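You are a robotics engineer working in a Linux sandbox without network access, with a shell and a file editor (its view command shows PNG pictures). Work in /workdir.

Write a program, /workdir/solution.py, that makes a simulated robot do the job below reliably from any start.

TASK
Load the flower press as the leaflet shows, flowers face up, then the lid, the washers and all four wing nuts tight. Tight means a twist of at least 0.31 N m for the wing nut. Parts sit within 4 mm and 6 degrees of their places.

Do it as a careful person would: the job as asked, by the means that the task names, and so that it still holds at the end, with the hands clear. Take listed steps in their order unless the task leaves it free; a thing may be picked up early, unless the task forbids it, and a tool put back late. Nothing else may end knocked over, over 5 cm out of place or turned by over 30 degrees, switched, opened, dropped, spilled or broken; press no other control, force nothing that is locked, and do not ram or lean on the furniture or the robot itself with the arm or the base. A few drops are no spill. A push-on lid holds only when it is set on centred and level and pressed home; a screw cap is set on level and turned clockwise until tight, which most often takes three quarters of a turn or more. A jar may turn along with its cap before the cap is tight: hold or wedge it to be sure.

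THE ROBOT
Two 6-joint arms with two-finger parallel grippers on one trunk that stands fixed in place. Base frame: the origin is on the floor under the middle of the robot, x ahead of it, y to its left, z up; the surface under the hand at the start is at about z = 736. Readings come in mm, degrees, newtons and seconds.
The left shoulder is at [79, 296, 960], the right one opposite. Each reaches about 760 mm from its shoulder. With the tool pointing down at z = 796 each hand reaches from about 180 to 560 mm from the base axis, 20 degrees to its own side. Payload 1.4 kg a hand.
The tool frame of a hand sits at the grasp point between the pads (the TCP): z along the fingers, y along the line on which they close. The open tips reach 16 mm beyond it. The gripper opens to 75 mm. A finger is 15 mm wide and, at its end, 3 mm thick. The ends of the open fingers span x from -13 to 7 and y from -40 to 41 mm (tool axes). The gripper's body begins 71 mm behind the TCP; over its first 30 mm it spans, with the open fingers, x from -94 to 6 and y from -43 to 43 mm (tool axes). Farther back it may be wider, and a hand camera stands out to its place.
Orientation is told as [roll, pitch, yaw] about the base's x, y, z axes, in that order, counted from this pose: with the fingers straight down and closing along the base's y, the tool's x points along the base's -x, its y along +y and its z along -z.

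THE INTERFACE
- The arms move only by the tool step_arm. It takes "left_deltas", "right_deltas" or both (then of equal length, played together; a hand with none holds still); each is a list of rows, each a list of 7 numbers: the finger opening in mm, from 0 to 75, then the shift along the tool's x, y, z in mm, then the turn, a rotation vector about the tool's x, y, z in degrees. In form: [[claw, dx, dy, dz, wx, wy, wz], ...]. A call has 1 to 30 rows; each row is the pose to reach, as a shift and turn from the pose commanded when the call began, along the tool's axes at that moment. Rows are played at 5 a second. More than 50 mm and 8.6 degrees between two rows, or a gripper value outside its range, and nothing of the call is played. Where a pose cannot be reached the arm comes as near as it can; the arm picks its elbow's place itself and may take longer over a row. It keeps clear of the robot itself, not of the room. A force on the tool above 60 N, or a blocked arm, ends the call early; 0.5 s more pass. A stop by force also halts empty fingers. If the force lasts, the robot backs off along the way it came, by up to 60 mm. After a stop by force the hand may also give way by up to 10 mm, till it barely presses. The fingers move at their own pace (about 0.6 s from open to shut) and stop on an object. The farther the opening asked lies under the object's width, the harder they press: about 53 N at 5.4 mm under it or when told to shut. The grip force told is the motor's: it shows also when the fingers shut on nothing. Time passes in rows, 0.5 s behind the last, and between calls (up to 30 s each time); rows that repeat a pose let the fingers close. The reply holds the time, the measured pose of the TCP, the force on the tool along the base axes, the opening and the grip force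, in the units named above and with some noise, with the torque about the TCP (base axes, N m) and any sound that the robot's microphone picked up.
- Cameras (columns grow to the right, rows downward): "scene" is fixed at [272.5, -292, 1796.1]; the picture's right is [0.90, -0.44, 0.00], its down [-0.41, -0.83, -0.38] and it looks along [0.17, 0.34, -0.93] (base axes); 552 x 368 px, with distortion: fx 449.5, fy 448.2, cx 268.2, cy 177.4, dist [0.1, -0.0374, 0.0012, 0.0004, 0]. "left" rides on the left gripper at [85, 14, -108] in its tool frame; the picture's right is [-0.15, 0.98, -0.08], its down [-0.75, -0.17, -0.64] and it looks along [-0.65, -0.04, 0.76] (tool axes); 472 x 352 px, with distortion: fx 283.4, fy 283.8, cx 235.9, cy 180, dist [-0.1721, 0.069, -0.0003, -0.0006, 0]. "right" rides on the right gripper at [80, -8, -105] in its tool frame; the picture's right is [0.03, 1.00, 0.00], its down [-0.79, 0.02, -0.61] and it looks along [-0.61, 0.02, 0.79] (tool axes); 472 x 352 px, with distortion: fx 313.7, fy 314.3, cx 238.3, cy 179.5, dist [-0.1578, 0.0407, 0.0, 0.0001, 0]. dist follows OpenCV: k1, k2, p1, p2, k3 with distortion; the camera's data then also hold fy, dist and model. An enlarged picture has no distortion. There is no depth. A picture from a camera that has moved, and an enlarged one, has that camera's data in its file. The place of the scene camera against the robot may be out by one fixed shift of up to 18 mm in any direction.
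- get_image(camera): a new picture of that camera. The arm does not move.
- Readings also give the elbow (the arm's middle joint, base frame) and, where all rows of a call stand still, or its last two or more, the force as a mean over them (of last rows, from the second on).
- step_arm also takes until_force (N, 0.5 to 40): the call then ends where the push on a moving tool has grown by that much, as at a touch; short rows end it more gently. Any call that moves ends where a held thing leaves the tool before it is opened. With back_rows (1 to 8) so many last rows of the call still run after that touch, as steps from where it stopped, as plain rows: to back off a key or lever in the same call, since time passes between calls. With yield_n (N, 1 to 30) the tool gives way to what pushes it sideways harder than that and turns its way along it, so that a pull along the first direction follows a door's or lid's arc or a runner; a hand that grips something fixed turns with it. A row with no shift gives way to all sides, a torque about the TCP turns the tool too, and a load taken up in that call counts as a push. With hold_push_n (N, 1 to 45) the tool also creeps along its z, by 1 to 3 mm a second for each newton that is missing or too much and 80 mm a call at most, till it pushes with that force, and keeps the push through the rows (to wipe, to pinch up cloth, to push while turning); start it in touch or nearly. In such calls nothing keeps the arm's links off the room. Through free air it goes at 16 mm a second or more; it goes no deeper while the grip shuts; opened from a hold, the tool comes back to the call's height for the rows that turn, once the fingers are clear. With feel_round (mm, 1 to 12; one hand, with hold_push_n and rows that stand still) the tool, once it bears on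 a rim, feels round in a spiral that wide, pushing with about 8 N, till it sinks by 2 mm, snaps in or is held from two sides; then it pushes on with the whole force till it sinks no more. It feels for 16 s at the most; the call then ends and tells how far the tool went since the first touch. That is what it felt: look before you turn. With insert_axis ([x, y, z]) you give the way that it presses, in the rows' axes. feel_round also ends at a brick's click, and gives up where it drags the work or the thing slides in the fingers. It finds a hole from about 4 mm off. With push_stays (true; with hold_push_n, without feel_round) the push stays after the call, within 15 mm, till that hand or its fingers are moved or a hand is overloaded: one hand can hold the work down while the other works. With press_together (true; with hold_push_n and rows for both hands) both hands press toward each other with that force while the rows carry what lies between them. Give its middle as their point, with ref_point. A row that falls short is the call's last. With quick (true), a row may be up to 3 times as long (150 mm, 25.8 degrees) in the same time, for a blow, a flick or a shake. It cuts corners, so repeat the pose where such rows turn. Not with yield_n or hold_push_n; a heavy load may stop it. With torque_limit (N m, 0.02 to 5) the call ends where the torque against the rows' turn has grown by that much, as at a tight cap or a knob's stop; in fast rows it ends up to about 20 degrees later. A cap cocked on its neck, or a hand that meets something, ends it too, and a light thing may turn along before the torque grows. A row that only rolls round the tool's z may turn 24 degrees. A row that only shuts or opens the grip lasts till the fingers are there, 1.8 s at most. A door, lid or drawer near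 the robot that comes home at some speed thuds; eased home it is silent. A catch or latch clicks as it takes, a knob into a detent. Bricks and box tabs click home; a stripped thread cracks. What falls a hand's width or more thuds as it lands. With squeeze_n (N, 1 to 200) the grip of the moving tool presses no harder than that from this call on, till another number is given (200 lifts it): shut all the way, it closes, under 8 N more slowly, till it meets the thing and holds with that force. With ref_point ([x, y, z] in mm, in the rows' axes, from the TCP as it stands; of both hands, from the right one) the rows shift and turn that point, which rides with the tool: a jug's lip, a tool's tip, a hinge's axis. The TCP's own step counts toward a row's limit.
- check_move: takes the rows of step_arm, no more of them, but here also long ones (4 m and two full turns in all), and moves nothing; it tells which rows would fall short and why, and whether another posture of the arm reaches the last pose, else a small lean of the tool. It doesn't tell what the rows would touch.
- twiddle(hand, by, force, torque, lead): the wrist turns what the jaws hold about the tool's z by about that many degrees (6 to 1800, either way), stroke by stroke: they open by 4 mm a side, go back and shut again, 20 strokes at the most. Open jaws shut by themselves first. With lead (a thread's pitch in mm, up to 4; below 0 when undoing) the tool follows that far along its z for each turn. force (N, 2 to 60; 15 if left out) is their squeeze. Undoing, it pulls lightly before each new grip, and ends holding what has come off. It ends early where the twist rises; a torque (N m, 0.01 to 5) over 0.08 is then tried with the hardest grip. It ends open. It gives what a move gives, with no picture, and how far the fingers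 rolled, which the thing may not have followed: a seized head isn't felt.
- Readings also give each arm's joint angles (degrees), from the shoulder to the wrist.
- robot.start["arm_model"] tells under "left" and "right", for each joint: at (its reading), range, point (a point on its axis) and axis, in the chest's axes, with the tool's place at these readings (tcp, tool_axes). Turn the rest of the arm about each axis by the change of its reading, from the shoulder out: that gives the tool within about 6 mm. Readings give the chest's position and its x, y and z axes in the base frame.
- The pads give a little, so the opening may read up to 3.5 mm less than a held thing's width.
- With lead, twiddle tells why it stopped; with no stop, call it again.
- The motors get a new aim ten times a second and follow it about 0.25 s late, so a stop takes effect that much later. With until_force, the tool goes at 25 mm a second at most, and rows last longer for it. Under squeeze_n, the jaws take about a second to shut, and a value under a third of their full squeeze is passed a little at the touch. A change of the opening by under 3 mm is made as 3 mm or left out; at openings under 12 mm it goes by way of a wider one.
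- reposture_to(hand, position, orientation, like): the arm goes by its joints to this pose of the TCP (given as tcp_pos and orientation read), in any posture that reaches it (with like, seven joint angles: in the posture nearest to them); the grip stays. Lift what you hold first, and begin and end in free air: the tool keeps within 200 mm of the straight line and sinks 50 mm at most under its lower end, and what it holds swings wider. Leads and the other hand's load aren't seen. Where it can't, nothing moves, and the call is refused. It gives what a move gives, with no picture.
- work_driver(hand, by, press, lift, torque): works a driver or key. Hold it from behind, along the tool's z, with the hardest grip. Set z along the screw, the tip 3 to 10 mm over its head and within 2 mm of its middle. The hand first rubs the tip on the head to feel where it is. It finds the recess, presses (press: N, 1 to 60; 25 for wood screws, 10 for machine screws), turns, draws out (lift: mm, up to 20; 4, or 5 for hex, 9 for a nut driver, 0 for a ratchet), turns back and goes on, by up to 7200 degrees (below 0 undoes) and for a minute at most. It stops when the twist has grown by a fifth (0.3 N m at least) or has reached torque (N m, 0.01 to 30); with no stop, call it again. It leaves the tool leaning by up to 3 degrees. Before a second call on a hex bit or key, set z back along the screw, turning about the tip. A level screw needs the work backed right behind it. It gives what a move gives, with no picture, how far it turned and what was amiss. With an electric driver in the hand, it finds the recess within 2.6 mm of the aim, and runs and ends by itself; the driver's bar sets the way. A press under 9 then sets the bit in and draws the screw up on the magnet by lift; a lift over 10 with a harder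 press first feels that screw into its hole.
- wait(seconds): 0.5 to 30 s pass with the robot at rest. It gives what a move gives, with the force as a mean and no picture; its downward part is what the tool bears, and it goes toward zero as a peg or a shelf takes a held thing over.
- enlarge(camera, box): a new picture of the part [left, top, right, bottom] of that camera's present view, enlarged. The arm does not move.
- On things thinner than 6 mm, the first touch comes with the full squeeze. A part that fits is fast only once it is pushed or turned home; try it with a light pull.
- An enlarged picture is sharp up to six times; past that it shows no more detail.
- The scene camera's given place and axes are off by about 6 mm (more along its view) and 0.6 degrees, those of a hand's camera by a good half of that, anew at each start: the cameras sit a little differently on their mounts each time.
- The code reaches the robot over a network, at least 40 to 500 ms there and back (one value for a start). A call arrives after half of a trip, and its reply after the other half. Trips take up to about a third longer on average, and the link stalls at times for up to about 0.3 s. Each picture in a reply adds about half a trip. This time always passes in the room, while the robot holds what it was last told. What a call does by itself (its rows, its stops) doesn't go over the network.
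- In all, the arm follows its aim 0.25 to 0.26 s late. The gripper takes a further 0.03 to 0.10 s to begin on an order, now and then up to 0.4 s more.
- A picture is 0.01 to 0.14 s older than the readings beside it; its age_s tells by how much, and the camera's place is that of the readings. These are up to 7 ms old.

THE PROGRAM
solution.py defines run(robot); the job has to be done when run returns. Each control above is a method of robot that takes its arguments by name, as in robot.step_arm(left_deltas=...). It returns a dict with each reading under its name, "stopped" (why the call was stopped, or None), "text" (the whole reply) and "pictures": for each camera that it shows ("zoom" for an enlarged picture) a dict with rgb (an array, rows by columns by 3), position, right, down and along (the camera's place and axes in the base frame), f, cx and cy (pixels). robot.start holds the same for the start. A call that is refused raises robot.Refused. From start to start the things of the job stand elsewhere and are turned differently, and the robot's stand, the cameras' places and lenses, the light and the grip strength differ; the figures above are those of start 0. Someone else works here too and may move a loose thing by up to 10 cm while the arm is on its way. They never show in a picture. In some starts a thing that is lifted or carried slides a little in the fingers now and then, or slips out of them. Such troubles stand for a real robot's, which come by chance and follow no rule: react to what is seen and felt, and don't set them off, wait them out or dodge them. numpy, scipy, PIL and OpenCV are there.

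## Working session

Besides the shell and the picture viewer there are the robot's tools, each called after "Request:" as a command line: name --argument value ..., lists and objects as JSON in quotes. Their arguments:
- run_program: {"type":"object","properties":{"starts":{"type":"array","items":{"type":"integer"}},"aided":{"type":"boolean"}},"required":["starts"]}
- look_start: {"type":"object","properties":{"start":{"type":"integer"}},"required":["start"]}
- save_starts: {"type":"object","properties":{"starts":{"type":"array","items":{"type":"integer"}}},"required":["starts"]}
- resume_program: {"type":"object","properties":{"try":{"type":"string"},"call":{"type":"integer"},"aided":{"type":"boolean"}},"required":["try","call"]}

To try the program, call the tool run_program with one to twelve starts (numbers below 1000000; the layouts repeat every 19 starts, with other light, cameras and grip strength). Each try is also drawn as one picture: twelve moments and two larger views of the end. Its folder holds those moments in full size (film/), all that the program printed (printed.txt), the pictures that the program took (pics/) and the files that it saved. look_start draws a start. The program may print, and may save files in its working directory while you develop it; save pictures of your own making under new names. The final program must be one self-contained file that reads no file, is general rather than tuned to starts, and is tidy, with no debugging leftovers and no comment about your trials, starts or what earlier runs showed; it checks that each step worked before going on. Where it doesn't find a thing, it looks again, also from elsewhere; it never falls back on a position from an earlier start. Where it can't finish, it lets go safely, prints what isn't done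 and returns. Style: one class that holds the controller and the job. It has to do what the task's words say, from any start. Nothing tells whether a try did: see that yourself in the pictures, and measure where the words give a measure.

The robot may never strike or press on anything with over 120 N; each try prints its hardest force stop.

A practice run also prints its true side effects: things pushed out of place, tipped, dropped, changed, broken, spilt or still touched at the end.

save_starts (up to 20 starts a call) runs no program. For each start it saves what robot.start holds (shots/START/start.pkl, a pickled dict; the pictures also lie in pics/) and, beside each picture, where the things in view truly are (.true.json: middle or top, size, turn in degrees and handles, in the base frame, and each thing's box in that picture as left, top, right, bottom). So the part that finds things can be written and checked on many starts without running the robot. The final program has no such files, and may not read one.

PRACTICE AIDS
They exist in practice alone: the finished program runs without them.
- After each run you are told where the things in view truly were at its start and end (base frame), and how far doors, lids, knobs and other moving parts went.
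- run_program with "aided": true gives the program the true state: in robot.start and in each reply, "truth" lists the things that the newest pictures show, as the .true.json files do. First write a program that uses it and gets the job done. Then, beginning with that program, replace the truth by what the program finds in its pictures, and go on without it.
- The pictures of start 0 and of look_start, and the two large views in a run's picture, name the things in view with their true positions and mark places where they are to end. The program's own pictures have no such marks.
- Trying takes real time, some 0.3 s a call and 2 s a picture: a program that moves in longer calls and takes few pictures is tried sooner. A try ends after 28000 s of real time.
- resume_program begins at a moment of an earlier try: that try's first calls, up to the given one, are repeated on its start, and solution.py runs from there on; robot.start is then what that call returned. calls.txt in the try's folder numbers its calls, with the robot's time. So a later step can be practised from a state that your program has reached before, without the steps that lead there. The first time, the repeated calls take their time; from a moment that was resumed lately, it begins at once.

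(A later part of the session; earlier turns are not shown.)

View /workdir/tmp/s.png

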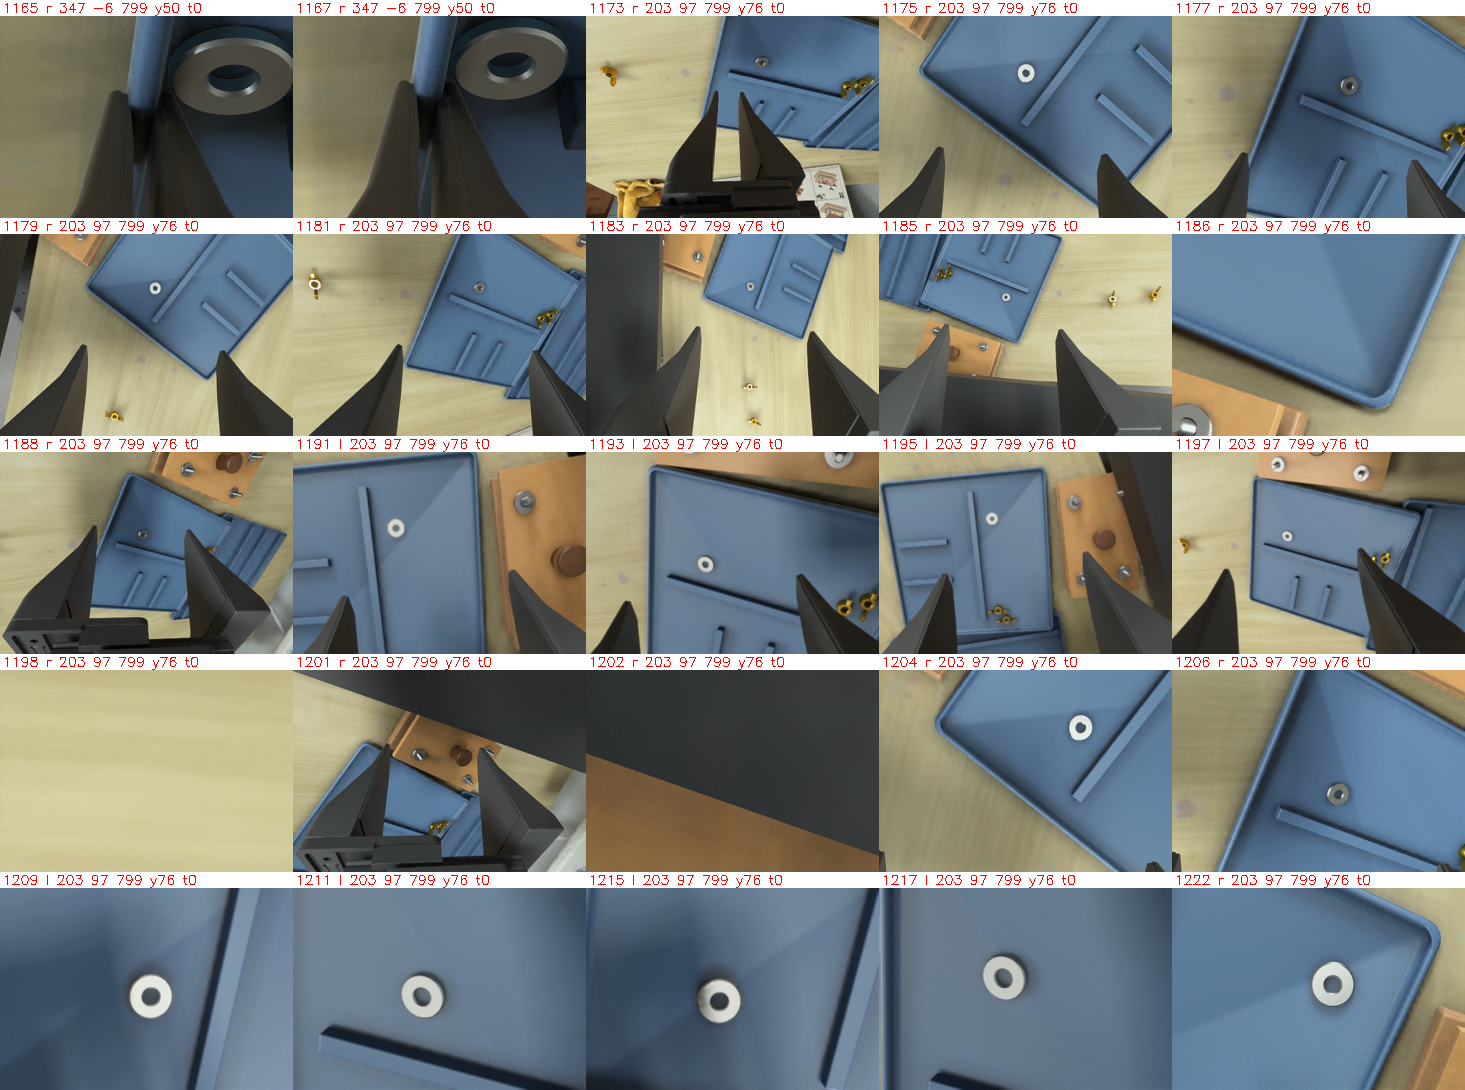

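```bash
cd /workdir && wc -l src/*.py && cat src/00_head.py src/10_arm.py src/20_motion.py src/30_camera.py
```

```text
   128 src/00_head.py
   129 src/10_arm.py
   177 src/20_motion.py
    82 src/30_camera.py
   121 src/35_shapes.py
   210 src/40_calibrate.py
   156 src/50_fit.py
    46 src/52_leaflet.py
   211 src/55_find.py
   256 src/60_hands.py
   122 src/70_arrange.py
   183 src/80_load.py
   153 src/85_screw.py
    92 src/90_job.py
  2066 total
"""Loads a flower press as its leaflet shows and tightens the four wing nuts.

Lengths are in mm and angles in degrees. A pose is a 4 x 4 matrix.
"""
from contextlib import suppress
from functools import cache
from itertools import permutations, product
from types import SimpleNamespace as Record

import cv2
import numpy as np
from scipy import ndimage, sparse
from scipy.spatial import ConvexHull
from scipy.spatial.transform import Rotation

UP = np.array([0.0, 0.0, 1.0])
DOWN = np.diag([-1.0, 1.0, -1.0])
JOINTS = [0, 1, 3, 4, 5, 6]


def rot(vector):
    """Rotation matrix of a rotation vector."""
    return cv2.Rodrigues(np.radians(np.asarray(vector, float)))[0]


def rotvec(matrix):
    """Rotation vector of a rotation matrix."""
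    return np.degrees(Rotation.from_matrix(matrix[:3, :3]).as_rotvec())


def spin(angle):
    """Rotation about the vertical."""
    return rot([0, 0, angle])


def pose(rotation=None, place=(0, 0, 0)):
    result = np.eye(4)
    if rotation is not None:
        result[:3, :3] = rotation[:3, :3]
    result[:3, 3] = place
    return result


def inverse(frame):
    return pose(frame[:3, :3].T, -frame[:3, :3].T @ frame[:3, 3])


def apply(frame, points):
    return np.asarray(points, float) @ frame[:3, :3].T + frame[:3, 3]


def shifted(frame, shift):
    return pose(frame, frame[:3, 3] + shift)


def nudged(frame, change):
    """The pose after a shift and a turn about its own origin, both in the outer axes."""
    return pose(rot(change[3:6]) @ frame[:3, :3], frame[:3, 3] + change[:3])


def gap(goal, frame):
    """The change that nudges a pose to the goal."""
    return np.r_[goal[:3, 3] - frame[:3, 3], rotvec(goal[:3, :3] @ frame[:3, :3].T)]


def bearing(vector):
    return float(np.degrees(np.arctan2(vector[1], vector[0])))


def lean(frame):
    """Angle between a pose's z and the vertical."""
    return float(np.degrees(np.arccos(np.clip(frame[2, 2], -1, 1))))


def wrap(angle, period=360):
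    return (angle + period / 2) % period - period / 2


def norm(vectors):
    return np.linalg.norm(vectors, axis=-1)


def unit(vectors):
    return vectors / (norm(vectors)[..., None] + 1e-12)


def blur(image, sigma):
    return cv2.GaussianBlur(image, (0, 0), sigma)


def disc(radius):
    return cv2.getStructuringElement(cv2.MORPH_ELLIPSE, (2 * int(radius) + 1,) * 2)


def solid(points):
    """A convex part: its corners and the planes that bound it."""
    points = np.array(list(points), float)
    return Record(points=points, planes=np.unique(ConvexHull(points).equations.round(5), axis=0))


def block(length, width, low, high, x=0.0, y=0.0):
    return solid(product((x - length / 2, x + length / 2), (y - width / 2, y + width / 2), (low, high)))


def post(x, y, *profile):
    """An upright round part from pairs of radius and height."""
    angles = np.radians(np.arange(0, 360, 15))
    return solid((x + r * np.cos(a), y + r * np.sin(a), z) for r, z in profile for a in angles)


class FlowerPress:
    """The controller and the job."""

    def __init__(self, robot):
        self.robot = robot
        self.now = robot.start
        self.lenses = robot.start["pictures"]
        self.left = self.make_arm("left", 1)
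        self.right = self.make_arm("right", -1)
        self.arms = (self.left, self.right)
        self.table = 742.0
        self.table_tone = {}
        self.scale = 0.975
        self.things = []
        self.fitted = []
        self.faces = []
        self.press = self.card_tray = self.tray_home = None
        self.scene_pose = self.camera_pose(self.lenses["scene"])
    # ------------------------------------------------------------------ arm model

    PLAY = np.array([0.17, 0.06, 0.02, 0.04, 0.07, 0.06])
    STIFFNESS = np.array([1.4, 1.4, 1.4, 0.17, 0.17, 0.15])
    BULGES = [(-44, 0, -250), (7, 64, -66), (7, -64, -66), (-94, 55, -80), (-94, -55, -80), (0, 0, 0)]
    TRUNK_FRONT, FOLDED = 167.0, 157.0

    def make_arm(self, name, side):
        """Closed-form geometry from the arm's model, and the state that is kept of it."""
        model = self.now["arm_model"][name]
        chest = np.array(self.now["chest position"]).round()
        points = np.array(model["point"])[JOINTS] + chest
        axes = np.array(model["axis"])[JOINTS]
        tool = pose(rot(rotvec(np.array(model["tool_axes"]).T)), model["tcp"] + chest)
        wrist = points[5] + axes[5] * ((points[4] - points[5]) @ axes[5])
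        shoulder = np.r_[points[0, :2], points[1, 2]]
        arm = Record(
            name=name, side=side, shoulder=shoulder, range=np.array(model["range"])[JOINTS],
            links=norm(np.diff([shoulder, *points[1:4], wrist], axis=0)),
            crank=tool[:3, :3].T @ (tool[:3, 3] - wrist), zero=np.zeros(6),
            sign=np.sign([axes[0, 2], 1, 1, 1, axes[4] @ np.cross(tool[:3, 2], axes[3]),
                          -axes[5] @ tool[:3, 2]]),
            offset=np.zeros(6), foot=np.eye(4), play=np.zeros(6), kick=np.full((6, 2), 2.0),
            claw=float(self.now[name + "_opening"]), load=np.zeros(6), held=None, parked=False)
        arm.zero = np.array(model["at"])[JOINTS] - self.joints_for(arm, tool)[0]
        arm.q = self.read_joints(arm)
        arm.aim = self.chain(arm, arm.q)[0]
        arm.told_mount = inverse(arm.aim) @ self.camera_pose(self.lenses[name])
        arm.mount = arm.told_mount
        return arm

    @staticmethod
    def chain(arm, q):
        """Tool pose, joint axes and a point on each axis."""
        angle = (q - arm.zero) * arm.sign
        facing = spin(angle[0])
        points = [arm.shoulder, arm.shoulder + facing[:, 0] * arm.links[0]]
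        for k in (1, 2, 3):
            link = facing @ rot([0, angle[1:k + 1].sum() - 180, 0])
            points.append(points[-1] - link[:, 2] * arm.links[k])
        hand = link @ rot([angle[4], 0, 0]) @ spin(angle[5]) @ DOWN
        axes = np.array([UP, facing[:, 1], facing[:, 1], facing[:, 1], link[:, 0], -hand[:, 2]])
        return (pose(hand, points[-1] + hand @ arm.crank), axes * arm.sign[:, None],
                np.array(points + points[-1:]))

    @staticmethod
    def joints_for(arm, tool):
        """Joint angles for a tool pose, and how far they are from the arm's limits."""
        wrist = tool[:3, 3] - tool[:3, :3] @ arm.crank - arm.shoulder
        hand = spin(-bearing(wrist)) @ tool[:3, :3] @ DOWN
        pitch = np.arctan2(hand[0, 2], hand[2, 2])
        stub, upper, fore, last = arm.links
        out = norm(wrist[:2]) - stub + last * np.sin(pitch)
        high = wrist[2] + last * np.cos(pitch)
        stretch = (out ** 2 + high ** 2 - upper ** 2 - fore ** 2) / (2 * upper * fore)
        elbow = np.arccos(np.clip(stretch, -1, 1))
        lean = np.arctan2(out, high) - np.arctan2(fore * np.sin(elbow), upper + fore * np.cos(elbow))
        angles = np.degrees([lean, elbow, pitch + np.pi - lean - elbow,
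                             -np.arcsin(np.clip(hand[1, 2], -1, 1)), np.arctan2(hand[1, 0], hand[1, 1])])
        q = np.r_[bearing(wrist), angles] * arm.sign + arm.zero
        return q, min(*(q - arm.range[:, 0]), *(arm.range[:, 1] - q), (1 - stretch) * 100)

    @staticmethod
    def jacobian(axes, points, place):
        """Shift of a place and turn, per degree about each axis."""
        return np.vstack([np.radians(np.cross(axes, place - points)).T, axes.T])

    def joint_loads(self, arm, q):
        """Torque of the arm's own weight about each joint, in N m."""
        tool, axes, points = self.chain(arm, q)
        places = np.vstack([(points[:4] + points[1:5]) / 2, points[5], apply(tool, [-35, 0, -95])])
        weights = np.array([0, 1.4, 1.0, 0.45, 0.4, 0.6])[:, None] * 9.81e-3
        beyond = np.triu(np.ones((6, 6)))
        lever = beyond @ (weights * places) - (beyond @ weights) * points
        return lever[:, 0] * axes[:, 1] - lever[:, 1] * axes[:, 0]

    def sag(self, arm, q):
        """How far each link hangs beyond its motor."""
        load = self.joint_loads(arm, q)
        return load * [0, 0.012, 0, 0.5, 0.4, 0] + np.tanh(20 * load) * [0, 0, 0, 0.11, 0.08, 0]

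    def friction(self, arm, q):
        """Half-width and middle of the band of aims within which each joint stays put."""
        load = self.joint_loads(arm, q)
        width = [0.4, 0.5, 0.65, 0.6, 0.6, 0.63] + np.abs(load) * [0, 0.085, 0, 0.3, 0.8, 0]
        middle = -load * [0, 0.012, 0.05, 0, 0, 0] + self.effort(arm, q, arm.load)
        return width, middle

    def effort(self, arm, q, load):
        """The lead of the joints' aims with which the tool exerts a force and a torque."""
        tool, axes, points = self.chain(arm, q)
        return (np.cross(axes, tool[:3, 3] - points) @ load[:3] / 1000 + axes @ load[3:]) / self.STIFFNESS

    def read_pose(self, arm):
        turn = Rotation.from_euler("xyz", self.now[arm.name + "_orientation"], degrees=True)
        return pose(turn.as_matrix() @ DOWN, self.now[arm.name + "_tcp_pos"])

    def read_joints(self, arm):
        """Motor angles from the joint readings and the read tool pose together."""
        q = np.array(self.now[arm.name + "_joint angles"])[JOINTS]
        tool, axes, points = self.chain(arm, q)
        trust = np.repeat([10.0, 15.0], 3)
        slope = self.jacobian(axes, points, tool[:3, 3]) * trust[:, None]
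        error = gap(self.read_pose(arm), tool) * trust
        return q + np.linalg.solve(slope.T @ slope + 625 * np.eye(6), slope.T @ error)

    def link_angles(self, arm):
        return arm.q + arm.play + self.sag(arm, arm.q)

    def hand(self, arm):
        """Where the tool truly is, by the calibrated model."""
        return arm.foot @ self.chain(arm, self.link_angles(arm) + arm.offset)[0]

    def solve(self, arm, tool):
        """Motor angles that truly bring the tool to a pose, and their room to the limits."""
        q, room = self.joints_for(arm, inverse(arm.foot) @ tool)
        q = q - arm.offset - self.sag(arm, q)
        bulges = apply(tool, self.BULGES)
        before_trunk = np.where(bulges[:, 2] < 1000, bulges[:, 0] - self.TRUNK_FRONT, np.inf).min() / 3
        return q, min(room + 2, before_trunk, self.FOLDED - q[2], *(q - arm.range[:, 0]), *(arm.range[:, 1] - q))

    def opening(self, arm):
        return self.now[arm.name + "_opening"]

    @staticmethod
    def aimed(place, yaw=0.0, pitch=0.0, roll=0.0, point=(0, 0, 0)):
        """Tool pose with its given point at a place; pitch leans the fingers away from the camera."""
        turn = spin(yaw) @ rot([0, -pitch, 0]) @ rot([roll, 0, 0]) @ DOWN
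        return pose(turn, np.asarray(place, float) - turn @ point)
    # ------------------------------------------------------------------ motion

    def call(self, control, **arguments):
        """Uses one of the robot's controls and takes in its readings."""
        reply = getattr(self.robot, control)(**arguments)
        if "left_tcp_pos" in reply:
            self.now = reply
            for arm in self.arms:
                self.follow(arm, self.read_joints(arm))
        return reply

    def follow(self, arm, q):
        """Tracks on which side of its gear play each link lies."""
        arm.play = np.clip(arm.play - (q - arm.q), -self.PLAY, self.PLAY)
        arm.q = q

    @staticmethod
    def row(arm, claw, tool):
        return [claw, *gap(inverse(arm.aim) @ tool, np.eye(4)).tolist()]

    def send(self, arm, aims, claws=None, **options):
        """Plays joint aims as rows of step_arm; tells whether all were played."""
        claws = np.clip(np.atleast_1d(arm.claw if claws is None else claws), 0, 75)
        rows = [(arm.claw, arm.aim)]
        for claw, q in zip(np.pad(claws, (0, len(aims)), "edge"), aims):
            last = rows[-1][1]
            step = gap(self.chain(arm, np.clip(q, *(arm.range + [0.3, -0.3]).T))[0], last)
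            count = int(max(norm(step[:3]) / 140, norm(step[3:]) / 24)) + 1
            rows += [(float(claw), nudged(last, step * k / count)) for k in range(1, count + 1)]
            if norm(step[:3]) > 49 or norm(step[3:]) > 8.4:
                options["quick"] = True
        for first in range(1, len(rows), 30):
            batch = rows[first:first + 30]
            deltas = [self.row(arm, claw, tool) for claw, tool in batch]
            reply = self.call("step_arm", **{arm.name + "_deltas": deltas}, **options)
            arm.claw, arm.aim = batch[-1]
            if reply["stopped"] or " short" in reply["text"]:
                self.anchor(arm)
                return False
        return True

    def track(self, arm, path, claw=None, dwell=2, **options):
        """Follows a path of motor angles, with each aim leading by that joint's friction."""
        path = np.vstack([arm.q, path])
        pace = np.diff(path, axis=0)
        way = np.clip(pace / 0.08, -1, 1)
        way = np.vstack([way[:1] * 0.9, np.clip(way[:-1] + way[1:], -1, 1), way[-1:]])
        bands = [self.friction(arm, q) for q in path]
        aims = [q + middle + width * sense for q, (width, middle), sense in zip(path, bands, way)]
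        aims += aims[-1:] * dwell + [path[-1] + bands[-1][1]]
        play = arm.play
        if not self.send(arm, aims, claw, **options):
            return False
        gone = np.cumsum(np.abs(pace) + 1e-6, axis=0)
        driven = path[1:] + (arm.q - path[-1]) * gone / gone[-1]
        arm.q, arm.play = path[0], play
        for q in driven:
            self.follow(arm, q)
        return True

    def line(self, arm, start, goal, step):
        """Link angles along a straight move, by at most so many mm a row."""
        change = gap(goal, start)
        count = int(max(norm(change[:3]) / step, norm(change[3:]) / min(step / 2.5, 20)) + 0.999)
        return [self.solve(arm, nudged(start, change * k / count))[0] for k in range(1, count + 1)]

    @staticmethod
    def arc(start, goal, pace=1.0):
        """Motor angles along a move that is straight in the joints and eases in and out."""
        count = int(np.ceil(max(*np.abs(goal - start) / [5, 5, 6, 8, 8, 13] / pace, 1)))
        share = np.arange(1, count + 1) / count
        return list(start + np.outer(share - 0.07 * np.sin(2 * np.pi * share), goal - start))

    def drive(self, arm, path, claw=None, **options):
        """Takes the links along a path, with the motors ahead by their gears' play."""
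        lead, motors = -arm.play, []
        for before, q in zip([arm.q + arm.play] + path, path):
            lead = np.clip(lead + 4 * (q - before), -self.PLAY, self.PLAY)
            motors.append(q + lead)
        return self.track(arm, motors or [arm.q], claw, **options)

    def move(self, arm, *goals, claw=None, step=20.0, **options):
        """Straight moves through the goals."""
        legs = zip([self.hand(arm), *goals], goals)
        return self.drive(arm, [q for leg in legs for q in self.line(arm, *leg, step)], claw, **options)

    def swing(self, arm, goal, claw=None):
        return self.drive(arm, self.arc(arm.q, self.solve(arm, goal)[0]), claw)

    def raised(self, arm, tool):
        """The pose lifted clear of all things and kept within reach; what is held is carried low."""
        points = apply(tool, self.hand_points(self.opening(arm), arm.held))
        floor = np.full(len(points), self.table + (35 if arm.held else 100))
        for other in self.others(arm.held):
            top = apply(other.frame, self.corners(other))[:, 2].max()
            floor = np.maximum(floor, top + 14 - np.maximum(self.outside(other, points) - 40, 0))
        tool = shifted(tool, UP * max(0.0, (floor - points[:, 2]).max()))
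        while self.solve(arm, tool)[0][2] < 12:
            tool = shifted(tool, 5 * unit((arm.shoulder - tool[:3, 3]) * [1, 1, 0]))
        return tool

    def travel(self, arm, goal, claw=None):
        """Brings a hand to a pose once the other has made room."""
        if not self.other(arm).parked:
            self.park(self.other(arm))
        return self.cross(arm, goal, claw)

    def cross(self, arm, goal, claw=None):
        """Goes up, across everything on the table and down to a pose."""
        arm.parked = False
        start, end = self.raised(arm, self.hand(arm)), self.raised(arm, goal)
        path = self.line(arm, self.hand(arm), start, 15)
        claws = None if claw is None else [arm.claw] * len(path) + [claw]
        for q in self.arc(self.solve(arm, start)[0], self.solve(arm, end)[0], 0.6 if arm.held else 1.0):
            tool = arm.foot @ self.chain(arm, q + self.sag(arm, q) + arm.offset)[0]
            path.append(self.solve(arm, self.raised(arm, tool))[0])
        return self.drive(arm, path + self.line(arm, end, goal, 15), claws)

    def park(self, arm):
        place = [230, arm.side * 330, self.table] if arm.held else [250, arm.side * 430, 960]
        goal = self.aimed(place)
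        if arm.held:
            goal = self.raised(arm, pose(spin(-bearing(-self.hand(arm)[:, 0])) @ self.hand(arm)[:3, :3], place))
        arm.parked = self.cross(arm, goal)

    def other(self, arm):
        return self.right if arm is self.left else self.left

    def anchor(self, arm):
        """Commands the pose in which the hand is, so that its aim is known again."""
        arm.aim = self.read_pose(arm)
        with suppress(self.robot.Refused):
            self.call("reposture_to", hand=arm.name, like=self.now[arm.name + "_joint angles"],
                      position=self.now[arm.name + "_tcp_pos"], orientation=self.now[arm.name + "_orientation"])

    def settle(self, arm, goal, point=(0, 0, 0), within=(0.4, 0.4, 0.6), angle=(1.0, 1.0, 0.6), tries=10):
        """Inches a point of the tool to its goal by short kicks that just overcome stiction."""
        offset = pose(None, point)
        scale = np.r_[np.broadcast_to(within, 3), np.broadcast_to(angle, 3)]
        for attempt in range(tries + 1):
            error = gap(goal @ offset, self.hand(arm) @ offset) / scale
            if np.abs(error).max() < 1 or attempt == tries:
                return np.abs(error).max() < 1
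            tool, axes, points = self.chain(arm, arm.q)
            slope = self.jacobian(axes, points, apply(tool, point)) / scale[:, None]
            wanted = self.fewest_joints(slope, error)
            sense = np.sign(wanted)
            wanted = wanted + np.abs(sense) * arm.play + sense * self.PLAY
            if np.abs(wanted).max() > 1.2:
                self.track(arm, [arm.q + wanted])
                continue
            width, middle = self.friction(arm, arm.q)
            which = (np.arange(6), (sense > 0).astype(int))
            before, rest = arm.q, arm.q + middle + wanted / 2
            kick = sense * (width * arm.kick[which] + 1.5 * np.abs(wanted))
            self.send(arm, [before + middle, before + middle + kick, rest])
            went = (arm.q - before) * sense
            short = np.abs(wanted) - went
            change = np.where(went < 0.05, np.maximum(short, 0.15), short) * np.abs(sense)
            arm.kick[which] = np.clip(arm.kick[which] + 0.9 * change / width, 1.0, 3.6)

    @staticmethod
    def fewest_joints(slope, error):
        """A joint step that removes most of an error while it stirs few and light joints."""
        cost = 0.03 + (0.07 * norm(slope.T)) ** 2
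        best = (np.inf, None)
        for used in list(product((0, 1), repeat=6))[1:]:
            part = slope * used
            step = np.linalg.solve(part.T @ part + 0.2 * np.eye(6), part.T @ error)
            best = min(best, (norm(part @ step - error) ** 2 + cost @ used, step), key=lambda pair: pair[0])
        return best[1]

    def grip(self, arm, claw, rows=4, **options):
        """Moves the fingers alone."""
        rest = arm.q + self.friction(arm, arm.q)[1]
        self.send(arm, [rest] * rows, claw, **options)
        return self.opening(arm)
    # ------------------------------------------------------------------ pictures

    @staticmethod
    def camera_pose(picture):
        axes = np.array([picture["right"], picture["down"], picture["along"]]).T
        return pose(rot(rotvec(axes)), picture["position"])

    def look(self, arm=None, points=None):
        """An undistorted picture from a hand or the scene camera, enlarged to frame the points."""
        name = arm.name if arm else "scene"
        lens = self.lenses[name]
        tool = self.hand(arm) if arm else None
        frame = tool @ arm.mount if arm else self.scene_pose
        size = np.array(lens["rgb"].shape[1::-1])
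        low, high = np.zeros(2), size
        if points is not None:
            seen = apply(inverse(frame), points)
            flat = np.clip(seen[:, :2] / np.maximum(seen[:, 2:], 10), -1.1, 1.1)
            square = (flat ** 2).sum(1, keepdims=True)
            pixels = flat * (1 + lens["dist"][0] * square + lens["dist"][1] * square ** 2) * lens["f"]
            pixels = np.clip(pixels + [lens["cx"], lens["cy"]], 0, size)
            span = size * np.clip((np.ptp(pixels, axis=0) / size).max(), 1 / 6, 1)
            low = np.clip((pixels.min(0) + pixels.max(0) - span) / 2, 0, size - span)
            high = low + span
        box = [int(round(edge)) for edge in (*low, *high)]
        picture = self.call("enlarge", camera=name, box=box)["pictures"]["zoom"]
        return Record(rgb=np.asarray(picture["rgb"]), f=picture["f"], frame=frame, tool=tool, name=name,
                      centre=np.array([picture["cx"], picture["cy"]]),
                      angles=self.link_angles(arm) if arm else None, opening=self.opening(arm) if arm else None)

    @staticmethod
    def around(place, radius):
        """Points that span a ball."""
        return np.asarray(place, float) + radius * np.vstack([np.eye(3), -np.eye(3)])

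    @staticmethod
    def project(view, points):
        seen = (np.asarray(points, float) - view.frame[:3, 3]) @ view.frame[:3, :3]
        return seen[..., :2] / np.maximum(seen[..., 2:], 1.0) * view.f + view.centre

    @staticmethod
    def rays(view, pixels):
        flat = (np.asarray(pixels, float) - view.centre) / view.f
        return flat @ view.frame[:3, :2].T + view.frame[:3, 2]

    def lift(self, view, pixels, height):
        """The points at a height that these pixels show."""
        rays = self.rays(view, pixels)
        return view.frame[:3, 3] + rays * (height - view.frame[2, 3]) / rays[..., 2:]

    @staticmethod
    def rectify(view, plane, shape, pitch, image=None):
        """The picture as it lies on a plane: rows along the plane's x, columns along its y."""
        seen = inverse(view.frame) @ plane
        lens = np.array([[view.f, 0, view.centre[0]], [0, view.f, view.centre[1]], [0, 0, 1]])
        warp = lens @ np.c_[seen[:3, 1] * pitch, seen[:3, 0] * pitch, seen[:3, 3]]
        flat = cv2.warpPerspective(view.rgb if image is None else image, warp, tuple(shape[::-1]),
                                   flags=cv2.INTER_LINEAR | cv2.WARP_INVERSE_MAP)
        rows, columns = np.ogrid[:shape[0], :shape[1]]
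        flat[warp[2, 0] * columns + warp[2, 1] * rows + warp[2, 2] <= 0] = 0
        return flat

    def tone(self, view):
        """Redness and blueness against the bare table, and the logarithm of the brightness."""
        if not hasattr(view, "tone"):
            red, green, blue = np.log(view.rgb.astype(np.float32) + 10).transpose(2, 0, 1)
            view.tone = np.dstack([red - green, blue - green, (red + green + blue) / 3])
        return view.tone - self.table_tone.get(view.name, 0)

    def peer(self, arm, place, distance, yaw=None, slant=0):
        """Puts a hand's camera so far from a place, as steeply above it as the arm allows."""
        spot = apply(arm.mount, distance * unit(np.array([0, -0.25, 1])))
        hinge = unit(np.cross(place - arm.shoulder, UP))
        choices = []
        for tilt, turn in product(range(slant, 75, 6), range(-180, 180, 15)):
            tool = pose(rot(hinge * tilt), place) @ self.aimed([0, 0, 0], turn, -24, point=spot)
            q, room = self.solve(arm, tool)
            points = apply(tool, self.hand_points(75))
            if room > 4 and points[:, 2].min() > self.table + 100 and np.abs(points[:, 1]).max() < 600:
                wrong_way = 0 if yaw is None else abs(wrap(turn - yaw, 180))
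                choices.append((tilt + wrong_way + 0.04 * np.abs(q - arm.q).sum() - 0.3 * min(room, 20), tool))
        return bool(choices) and self.travel(arm, min(choices, key=lambda choice: choice[0])[1], claw=75)
```

```bash
cd /workdir && cat src/35_shapes.py src/50_fit.py
```

```text
    # ------------------------------------------------------------------ shapes

    # The kit at a scale of one; each origin is in the middle of the underside.
    STUDS = np.array([[1, 1], [-1, -1], [1, -1], [-1, 1]]) * [52.1, 29.05]
    BOARD, CARD, LID, WASHER, STUD_TOP, DOWEL_TOP = 19.25, 4.0, 8.75, 3.0, 74.0, 46.2
    THREAD = [(3, 50.5), (3, 72.3), (2, STUD_TOP)]
    WING = [(5.5, 2), (12, 4), (16, 10), (15.6, 17), (10.5, 18), (5.5, 8.3)]
    NUT_RESTS = [(0, 0), (96, 0), (96, -20), (96, 20), (118, 0)]
    TRAY_FLOOR, TRAY_TOP = 3.5, 13.5

    def make_thing(self, kind, frame, face=None):
        if kind == "base":
            parts = [solid([(0, 0, 0), *block(159.1, 95.4, 2, self.BOARD).points]),
                     block(159.1, 95.4, self.BOARD, self.BOARD + 0.02)]
            parts += [post(x, y, *profile) for x, y in self.STUDS
                      for profile in ([(2.66, self.BOARD), (2.66, 50.5)], self.THREAD)]
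            parts += [post(x, 0, (3.75, self.BOARD), (3.75, 45.2), (3, self.DOWEL_TOP)) for x in (-65.3, 65.3)]
        elif kind == "stud":
            parts = [post(0, 0, *self.THREAD), post(0, 0, (2, self.STUD_TOP), (2, self.STUD_TOP + 0.02))]
        elif kind == "card":
            parts = [block(120, 50, 0, self.CARD), block(120, 50, self.CARD, self.CARD + 0.02)]
        elif kind == "lid":
            parts = [block(160, 96, 0, self.LID), block(160, 96, self.LID, self.LID + 0.02),
                     post(0, 0, (11, self.LID), (11, 26.5)), post(0, 0, (11, 26.5), (12.9, 28.5), (12.9, 32.6), (12.4, 33.4))]
            parts += [post(x, y, (3.55, self.LID + 0.02), (3.55, self.LID + 0.04)) for x, y in self.STUDS]
        elif kind == "washer":
            parts = [post(0, 0, (8.5, 0), (9.1, 0.5), (9.1, 2.2), (8.5, self.WASHER))]
            parts += [post(0, 0, (r, self.WASHER), (r, self.WASHER + 0.02)) for r in (4, 8.5)]
        else:
            parts = [post(0, 0, (7.4, 0), (6.1, 9)), post(0, 0, (3.85, 9), (3.85, 9.02))]
            parts += [solid((side * r, y, z) for r, z in self.WING for y in (-1.5, 1.5)) for side in (-1, 1)]
        return Record(kind=kind, face=face, parts=parts, frame=frame, scale=self.scale, rests=[(0, 0)], tried=[],
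                      tight=False)

    def make_tray(self, frame, length, width):
        parts = [block(length, width, 0, self.TRAY_FLOOR)]
        for side in (-1, 1):
            parts.append(block(5, width, 0, self.TRAY_TOP, x=side * (length / 2 - 2.5)))
            parts.append(block(length, 5, 0, self.TRAY_TOP, y=side * (width / 2 - 2.5)))
        if frame[1, 3] < 50:
            parts.append(block(8, 0.76 * width, 0, self.TRAY_TOP, x=-14))
        return Record(kind="tray", face=None, parts=parts, frame=frame, scale=1.0, tried=[])

    def hand_at(self, tool, claw):
        return Record(parts=self.hand_parts(round(claw)), frame=tool, scale=1.0)

    @staticmethod
    @cache
    def hand_parts(claw):
        """The fingers and the gripper's body, in the tool's axes."""
        levels = [(13.8, -5, 3), (-10, -29, 5.5), (-66, -86, 27)]
        fingers = [solid((x, side * (claw / 2 + y), z) for z, back, thick in pair for x in (back, 7.3) for y in (0, thick))
                   for side in (-1, 1) for pair in zip(levels, levels[1:])]
        return fingers + [block(100, 100, -101, -64, x=-44)]

    @staticmethod
    @cache
    def hand_edges(claw):
        z = np.r_[16, 16, 16, 16, 16:-45:-3]
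        back = np.r_[3, -1, -5, -9, np.interp(z[4:], [-45, -30, 16], [-70, -50, -12])]
        thick = np.interp(z, [-66, -10, 14], [27, 5.5, 3])
        side = [np.c_[x + 0 * z, claw / 2 + out * thick, z] for x in (7.3, back) for out in (0, 1)]
        body = [(x, y, z) for x, z in ((-100, -68), (6, -66), (72, -88), (105, -110)) for y in (0, 14, 28, 43)]
        side = np.vstack(side + body + [(6, claw / 2 + 27, -66), (-86, claw / 2 + 27, -66)])
        return np.vstack([side, side * [1, -1, 1]])

    def hand_points(self, claw, held=None):
        """Points on the outside of the hand and of what it holds, in the tool's axes."""
        points = self.hand_edges(round(claw))
        return np.vstack([points, apply(held.grip, self.corners(held))]) if held else points

    @staticmethod
    def corners(thing):
        return np.vstack([part.points for part in thing.parts]) * thing.scale

    @staticmethod
    def hides(thing, eye, points, margin):
        """Which points the thing, grown by a margin, hides from the eye."""
        local = apply(inverse(thing.frame), np.vstack([eye, points])) / thing.scale
        hidden = np.zeros(len(points), bool)
        for part in thing.parts:
            outside = local @ part.planes[:, :3].T + part.planes[:, 3] - margin
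            fall = outside[0] - outside[1:] + 1e-9
            enters = np.where(fall > 0, outside[0] / fall, 0).max(1)
            leaves = np.where(fall < 0, outside[0] / fall, 1).min(1)
            hidden |= np.maximum(enters, 0) < np.minimum(leaves, 1)
        return hidden

    def in_sight(self, view, points):
        """Which points lie in the picture and clear of the hand."""
        pixels = self.project(view, points)
        seen = ((pixels > 3) & (pixels < np.array(view.rgb.shape[1::-1]) - 4)).all(1)
        if view.tool is not None:
            seen &= ~self.hides(self.hand_at(view.tool, view.opening), view.frame[:3, 3], points, 1.0)
        return seen

    @staticmethod
    def outside(thing, places):
        """How far places lie outside a thing's footprint; below zero within."""
        half = np.abs(np.vstack([part.points for part in thing.parts])[:, :2]).max(0) * thing.scale
        local = (np.asarray(places, float)[..., :2] - thing.frame[:2, 3]) @ spin(bearing(thing.frame[:, 0]))[:2, :2]
        beyond = np.abs(local) - half
        return norm(np.maximum(beyond, 0)) + np.minimum(beyond.max(-1), 0)

    def middle(self, thing):
        corners = self.corners(thing)
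        return apply(thing.frame, (corners.min(0) + corners.max(0)) / 2)

    @staticmethod
    def distance(thing, points):
        """About how near the nearest of the points comes to a thing; below zero within."""
        local = apply(inverse(thing.frame), points) / thing.scale
        return min((local @ part.planes[:, :3].T + part.planes[:, 3]).max(1).min() for part in thing.parts)

    def others(self, thing):
        """All known things but this one; what is fitted to the press goes where the press goes."""
        for part in self.fitted:
            if part is not thing:
                part.frame = self.press.frame @ part.seat
        fitted = [part for part in self.fitted if part.kind != "lid"]
        return [other for other in self.things + fitted if other is not thing]
    # ------------------------------------------------------------------ fitting shapes to pictures

    @staticmethod
    def sample(image, pixels):
        """The image's values at these pixels."""
        pixels = np.asarray(pixels, float)
        return np.stack([ndimage.map_coordinates(layer, [pixels[..., 1], pixels[..., 0]], order=1, mode="nearest")
                         for layer in np.atleast_3d(image).transpose(2, 0, 1)], -1)

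    def outline(self, thing, view, alone=False):
        """Points on the visible outlines of a thing's parts, and their outward normals in the picture."""
        points, normals = [], []
        for part in thing.parts:
            corners = apply(thing.frame, part.points * thing.scale)
            pixels = self.project(view, corners)
            ring = cv2.convexHull(pixels.astype(np.float32), returnPoints=False).ravel()
            ring = np.r_[ring, ring[0]]
            sides = np.diff(pixels[ring], axis=0)
            along = np.r_[0, np.cumsum(norm(sides))]
            count = int(np.clip(along[-1] / 5, 14, 500))
            marks = (np.arange(count) + 0.5) * along[-1] / count
            points.append(np.stack([np.interp(marks, along, axis) for axis in corners[ring].T], 1))
            normals.append(unit(sides[np.searchsorted(along, marks) - 1]) @ [[0, -1], [1, 0]])
        points, normals = np.vstack(points), np.vstack(normals)
        seen = self.in_sight(view, points) & ~self.hides(thing, view.frame[:3, 3], points, -0.05)
        for other in [] if alone else self.others(thing):
            if other.kind != "tray" and norm((other.frame - thing.frame)[:3, 3]) < 220:
                seen &= ~self.hides(other, view.frame[:3, 3], points, -0.7)
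        return points[seen], normals[seen]

    def edges_near(self, thing, view, reach):
        """For each outline point: how it moves with the thing, and the offsets and strengths of nearby edges."""
        points, normals = self.outline(thing, view)
        pixels = self.project(view, points)
        zoom = view.f / ((points - view.frame[:3, 3]) @ view.frame[:3, 2])
        step = max(0.6, reach * np.median(zoom) / 16) if len(zoom) else 1.0
        steps = np.arange(-19, 20) * step
        image = blur(view.rgb.astype(np.float32) + 10, max(0.8, 0.7 * step))
        lines = pixels[:, None] + normals[:, None] * steps[:, None]
        sideways = normals[:, None, ::-1] * [1, -1]
        colours = sum(self.sample(image, lines + sideways * aside) for aside in (-2, 0, 2)) / 3
        rise = (colours[:, 4:] - colours[:, :-4]) / ndimage.maximum_filter1d(colours, 11, axis=1)[:, 2:-2]
        change = norm(rise @ [[1.2, 0, 0.13], [-1.2, -1.2, 0.13], [0, 1.2, 0.13]])
        before, here, after = change[:, :-2], change[:, 1:-1], change[:, 2:]
        rest = np.clip((after - before) / (2 * np.abs(2 * here - before - after) + 1e-9), -0.5, 0.5)
        strength = here * ((here > before) & (here >= after))
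        flat = (pixels - view.centre) / view.f
        across = np.c_[normals, -(normals * flat).sum(1)] @ view.frame[:3, :3].T
        lever = points - thing.frame[:3, 3]
        slope = np.c_[across, np.radians(np.cross(lever, across)), (lever * across).sum(1), normals]
        return slope, (steps[3:-3] + rest * step) / zoom[:, None], strength, 1 / zoom

    def fit(self, thing, views, spread, reach=5.0, axes=np.eye(3)):
        """Moves a thing until its outline lies on edges of the pictures; returns the share that does.

        The spread tells how far it may be off: shift and turn in the given axes and, if given, scale.
        """
        spread = np.r_[spread, [0] * (7 - len(spread)), [0.5 * (len(views) > 1)] * 2 * len(views)] + 1e-5
        prior = np.diag(spread ** -2)
        prior[:6, :6] = np.kron(np.eye(2), axes[:3, :3]) @ prior[:6, :6] @ np.kron(np.eye(2), axes[:3, :3].T)
        frame, scale, change, support = thing.frame, thing.scale, np.zeros(len(spread)), 0.0
        for reach in (reach, reach / 2.5, min(reach / 5, 1.0)):
            slopes, offsets, strength, pixel = zip(*(self.edges_near(thing, view, reach) for view in views))
            own = sparse.block_diag([part[:, 7:] for part in slopes]).toarray()
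            slope = np.c_[np.vstack(slopes)[:, :7], own]
            offsets, strength, pixel = np.vstack(offsets), np.vstack(strength), np.concatenate(pixel)[:, None]
            if len(slope) < 12:
                return 0.0
            offsets = offsets + (slope[:, :7] @ change[:7])[:, None]
            clear = strength ** 2 / (strength ** 2 + 0.025 ** 2)
            merit = clear * (strength / (strength.max(1, keepdims=True) + 1e-9)) ** 0.7
            for width in reach * np.geomspace(0.5, 0.15, 10):
                width = np.maximum(width, np.maximum(0.8 * pixel, 0.2))
                miss = offsets - (slope @ change)[:, None]
                near = np.exp(-0.5 * (miss / width) ** 2)
                share = merit * near
                share /= share.sum(1, keepdims=True) + 0.15
                trust = min(1.0, 60 / len(slope)) / np.minimum(width[:, 0], 1.0) ** 2
                normal = slope.T * (share.sum(1) * trust) @ slope + prior
                change += np.linalg.solve(normal, slope.T @ ((share * miss).sum(1) * trust) - prior @ change)
            thing.frame, thing.scale = nudged(frame, change), scale * (1 + change[6])
            support = (clear * near ** 0.25).max(1).mean()
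            self.last = (slope, miss, share, near, clear)  # DEV
        return support

    def overhead(self, views, middle, half, pitch, screen=None):
        """One picture of the level plane through a place, from the views without the hand and a screening thing."""
        corner = np.asarray(middle, float) - np.r_[np.broadcast_to(half, 2), 0]
        shape = (2 * np.broadcast_to(half, 2) / pitch).astype(int)
        tone, weight = np.zeros((*shape, 3), np.float32), np.zeros(shape, np.float32)
        for view in views:
            free = np.ones(view.rgb.shape[:2], np.uint8)
            for thing in filter(None, (self.hand_at(view.tool, view.opening), screen)):
                for part in thing.parts:
                    pixels = self.project(view, apply(thing.frame, part.points * thing.scale))
                    cv2.fillConvexPoly(free, cv2.convexHull(pixels.astype(np.int32)), 0)
            free = cv2.erode(free, disc(view.f / 100), borderValue=1) * np.pad(free[1:-1, 1:-1], 1)
            inside = np.minimum(cv2.distanceTransform(free, cv2.DIST_L2, 3), 60) / 60
            smooth = blur(self.tone(view), max(0.3, 0.4 * pitch * view.f / norm(view.frame[:3, 3] - middle)))
            share = self.rectify(view, pose(None, corner), shape, pitch, inside) ** 3
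            tone += self.rectify(view, pose(None, corner), shape, pitch, smooth) * share[..., None]
            weight += share
        eye = views[0].frame[:3, 3] if len(views) == 1 else middle + 5000 * UP
        return Record(rgb=tone, tone=tone / (weight[..., None] + 1e-20), known=weight > 1e-5, name=None, tool=None,
                      frame=pose(np.array([[0, 1, 0], [1, 0, 0], [0, 0, -1]]), eye),
                      f=(eye[2] - corner[2]) / pitch, centre=(eye - corner)[1::-1] / pitch)

    def press_bulk(self):
        """The room that the press takes up, once it is known."""
        if not self.press:
            return None
        height = self.press.parts[1].points[:, 2].max()
        return Record(parts=[block(163, 99, 0, height)], frame=self.press.frame, scale=self.scale)

    def scan(self, thing, views, stances, half, count=4):
        """Likely poses of a thing within a distance of its last, best first.

        Its outline is slid over the edges in the views, in each of the given poses.
        """
        extent = norm(self.corners(thing)).max()
        pitch = np.clip(max(extent / 40, np.max(half) / 500), 0.5, 2.0)
        level = apply(stances[0], thing.parts[1].points.mean(0))[2]
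        low = thing is not self.press and max(frame[2, 3] for frame in stances) < self.table + 17
        top = self.overhead(views, np.r_[thing.frame[:2, 3], level], np.add(half, 1.5 * extent), pitch,
                            low and self.press_bulk())
        image = blur(top.tone * np.float32([1, 1, 0.3]), 0.8)
        rise = cv2.Sobel(image, cv2.CV_32F, 1, 0) + 1j * cv2.Sobel(image, cv2.CV_32F, 0, 1)
        power = (np.abs(rise) ** 2).sum(2)
        field = (rise ** 2).sum(2) / (cv2.dilate(power, disc(2)) + 0.1 ** 2)
        field *= ndimage.binary_erosion(top.known, iterations=3)
        size = int(1.5 * extent / pitch)
        last, found = thing.frame, []
        for thing.frame in stances:
            points, normals = self.outline(thing, top, alone=True)
            anchor = self.project(top, np.r_[thing.frame[:2, 3], level])
            cells = np.clip((self.project(top, points) - anchor).round().astype(int) + size, 0, 2 * size)
            kernel = np.zeros((2 * size + 1,) * 2, np.complex64)
            np.add.at(kernel, tuple(cells.T[::-1]), (normals @ [1, 1j]) ** 2 / len(points))
            score = cv2.filter2D(field.real, -1, kernel.real) + cv2.filter2D(field.imag, -1, kernel.imag)
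            for row, column in np.argwhere((score == cv2.dilate(score, np.ones((9, 9)))) & (score > 0.12)):
                place = self.lift(top, [column, row], level)
                if (np.abs(place[:2] - last[:2, 3]) < half).all():
                    found.append((score[row, column], pose(thing.frame, np.r_[place[:2], thing.frame[2, 3]])))
        best = []
        for score, thing.frame in sorted(found, key=lambda pair: -pair[0]):
            if len(best) < count and not self.clashes(thing):
                if all(self.apart(thing, thing.frame, other) > 0.2 * extent for _, other in best):
                    best.append((score, thing.frame))
        thing.frame = last
        return best

    def apart(self, thing, first, second):
        """How far a thing's ends are from each other in two poses, a half turn not counted."""
        reach = np.abs(self.corners(thing)).max(0) * [thing.kind != "washer", 0, 1]
        ends = np.array([reach, [0, 0, 0], reach * [-1, 1, 1]])
        return min(norm(apply(first, ends) - apply(second, order)).max() for order in (ends, ends[::-1]))
```

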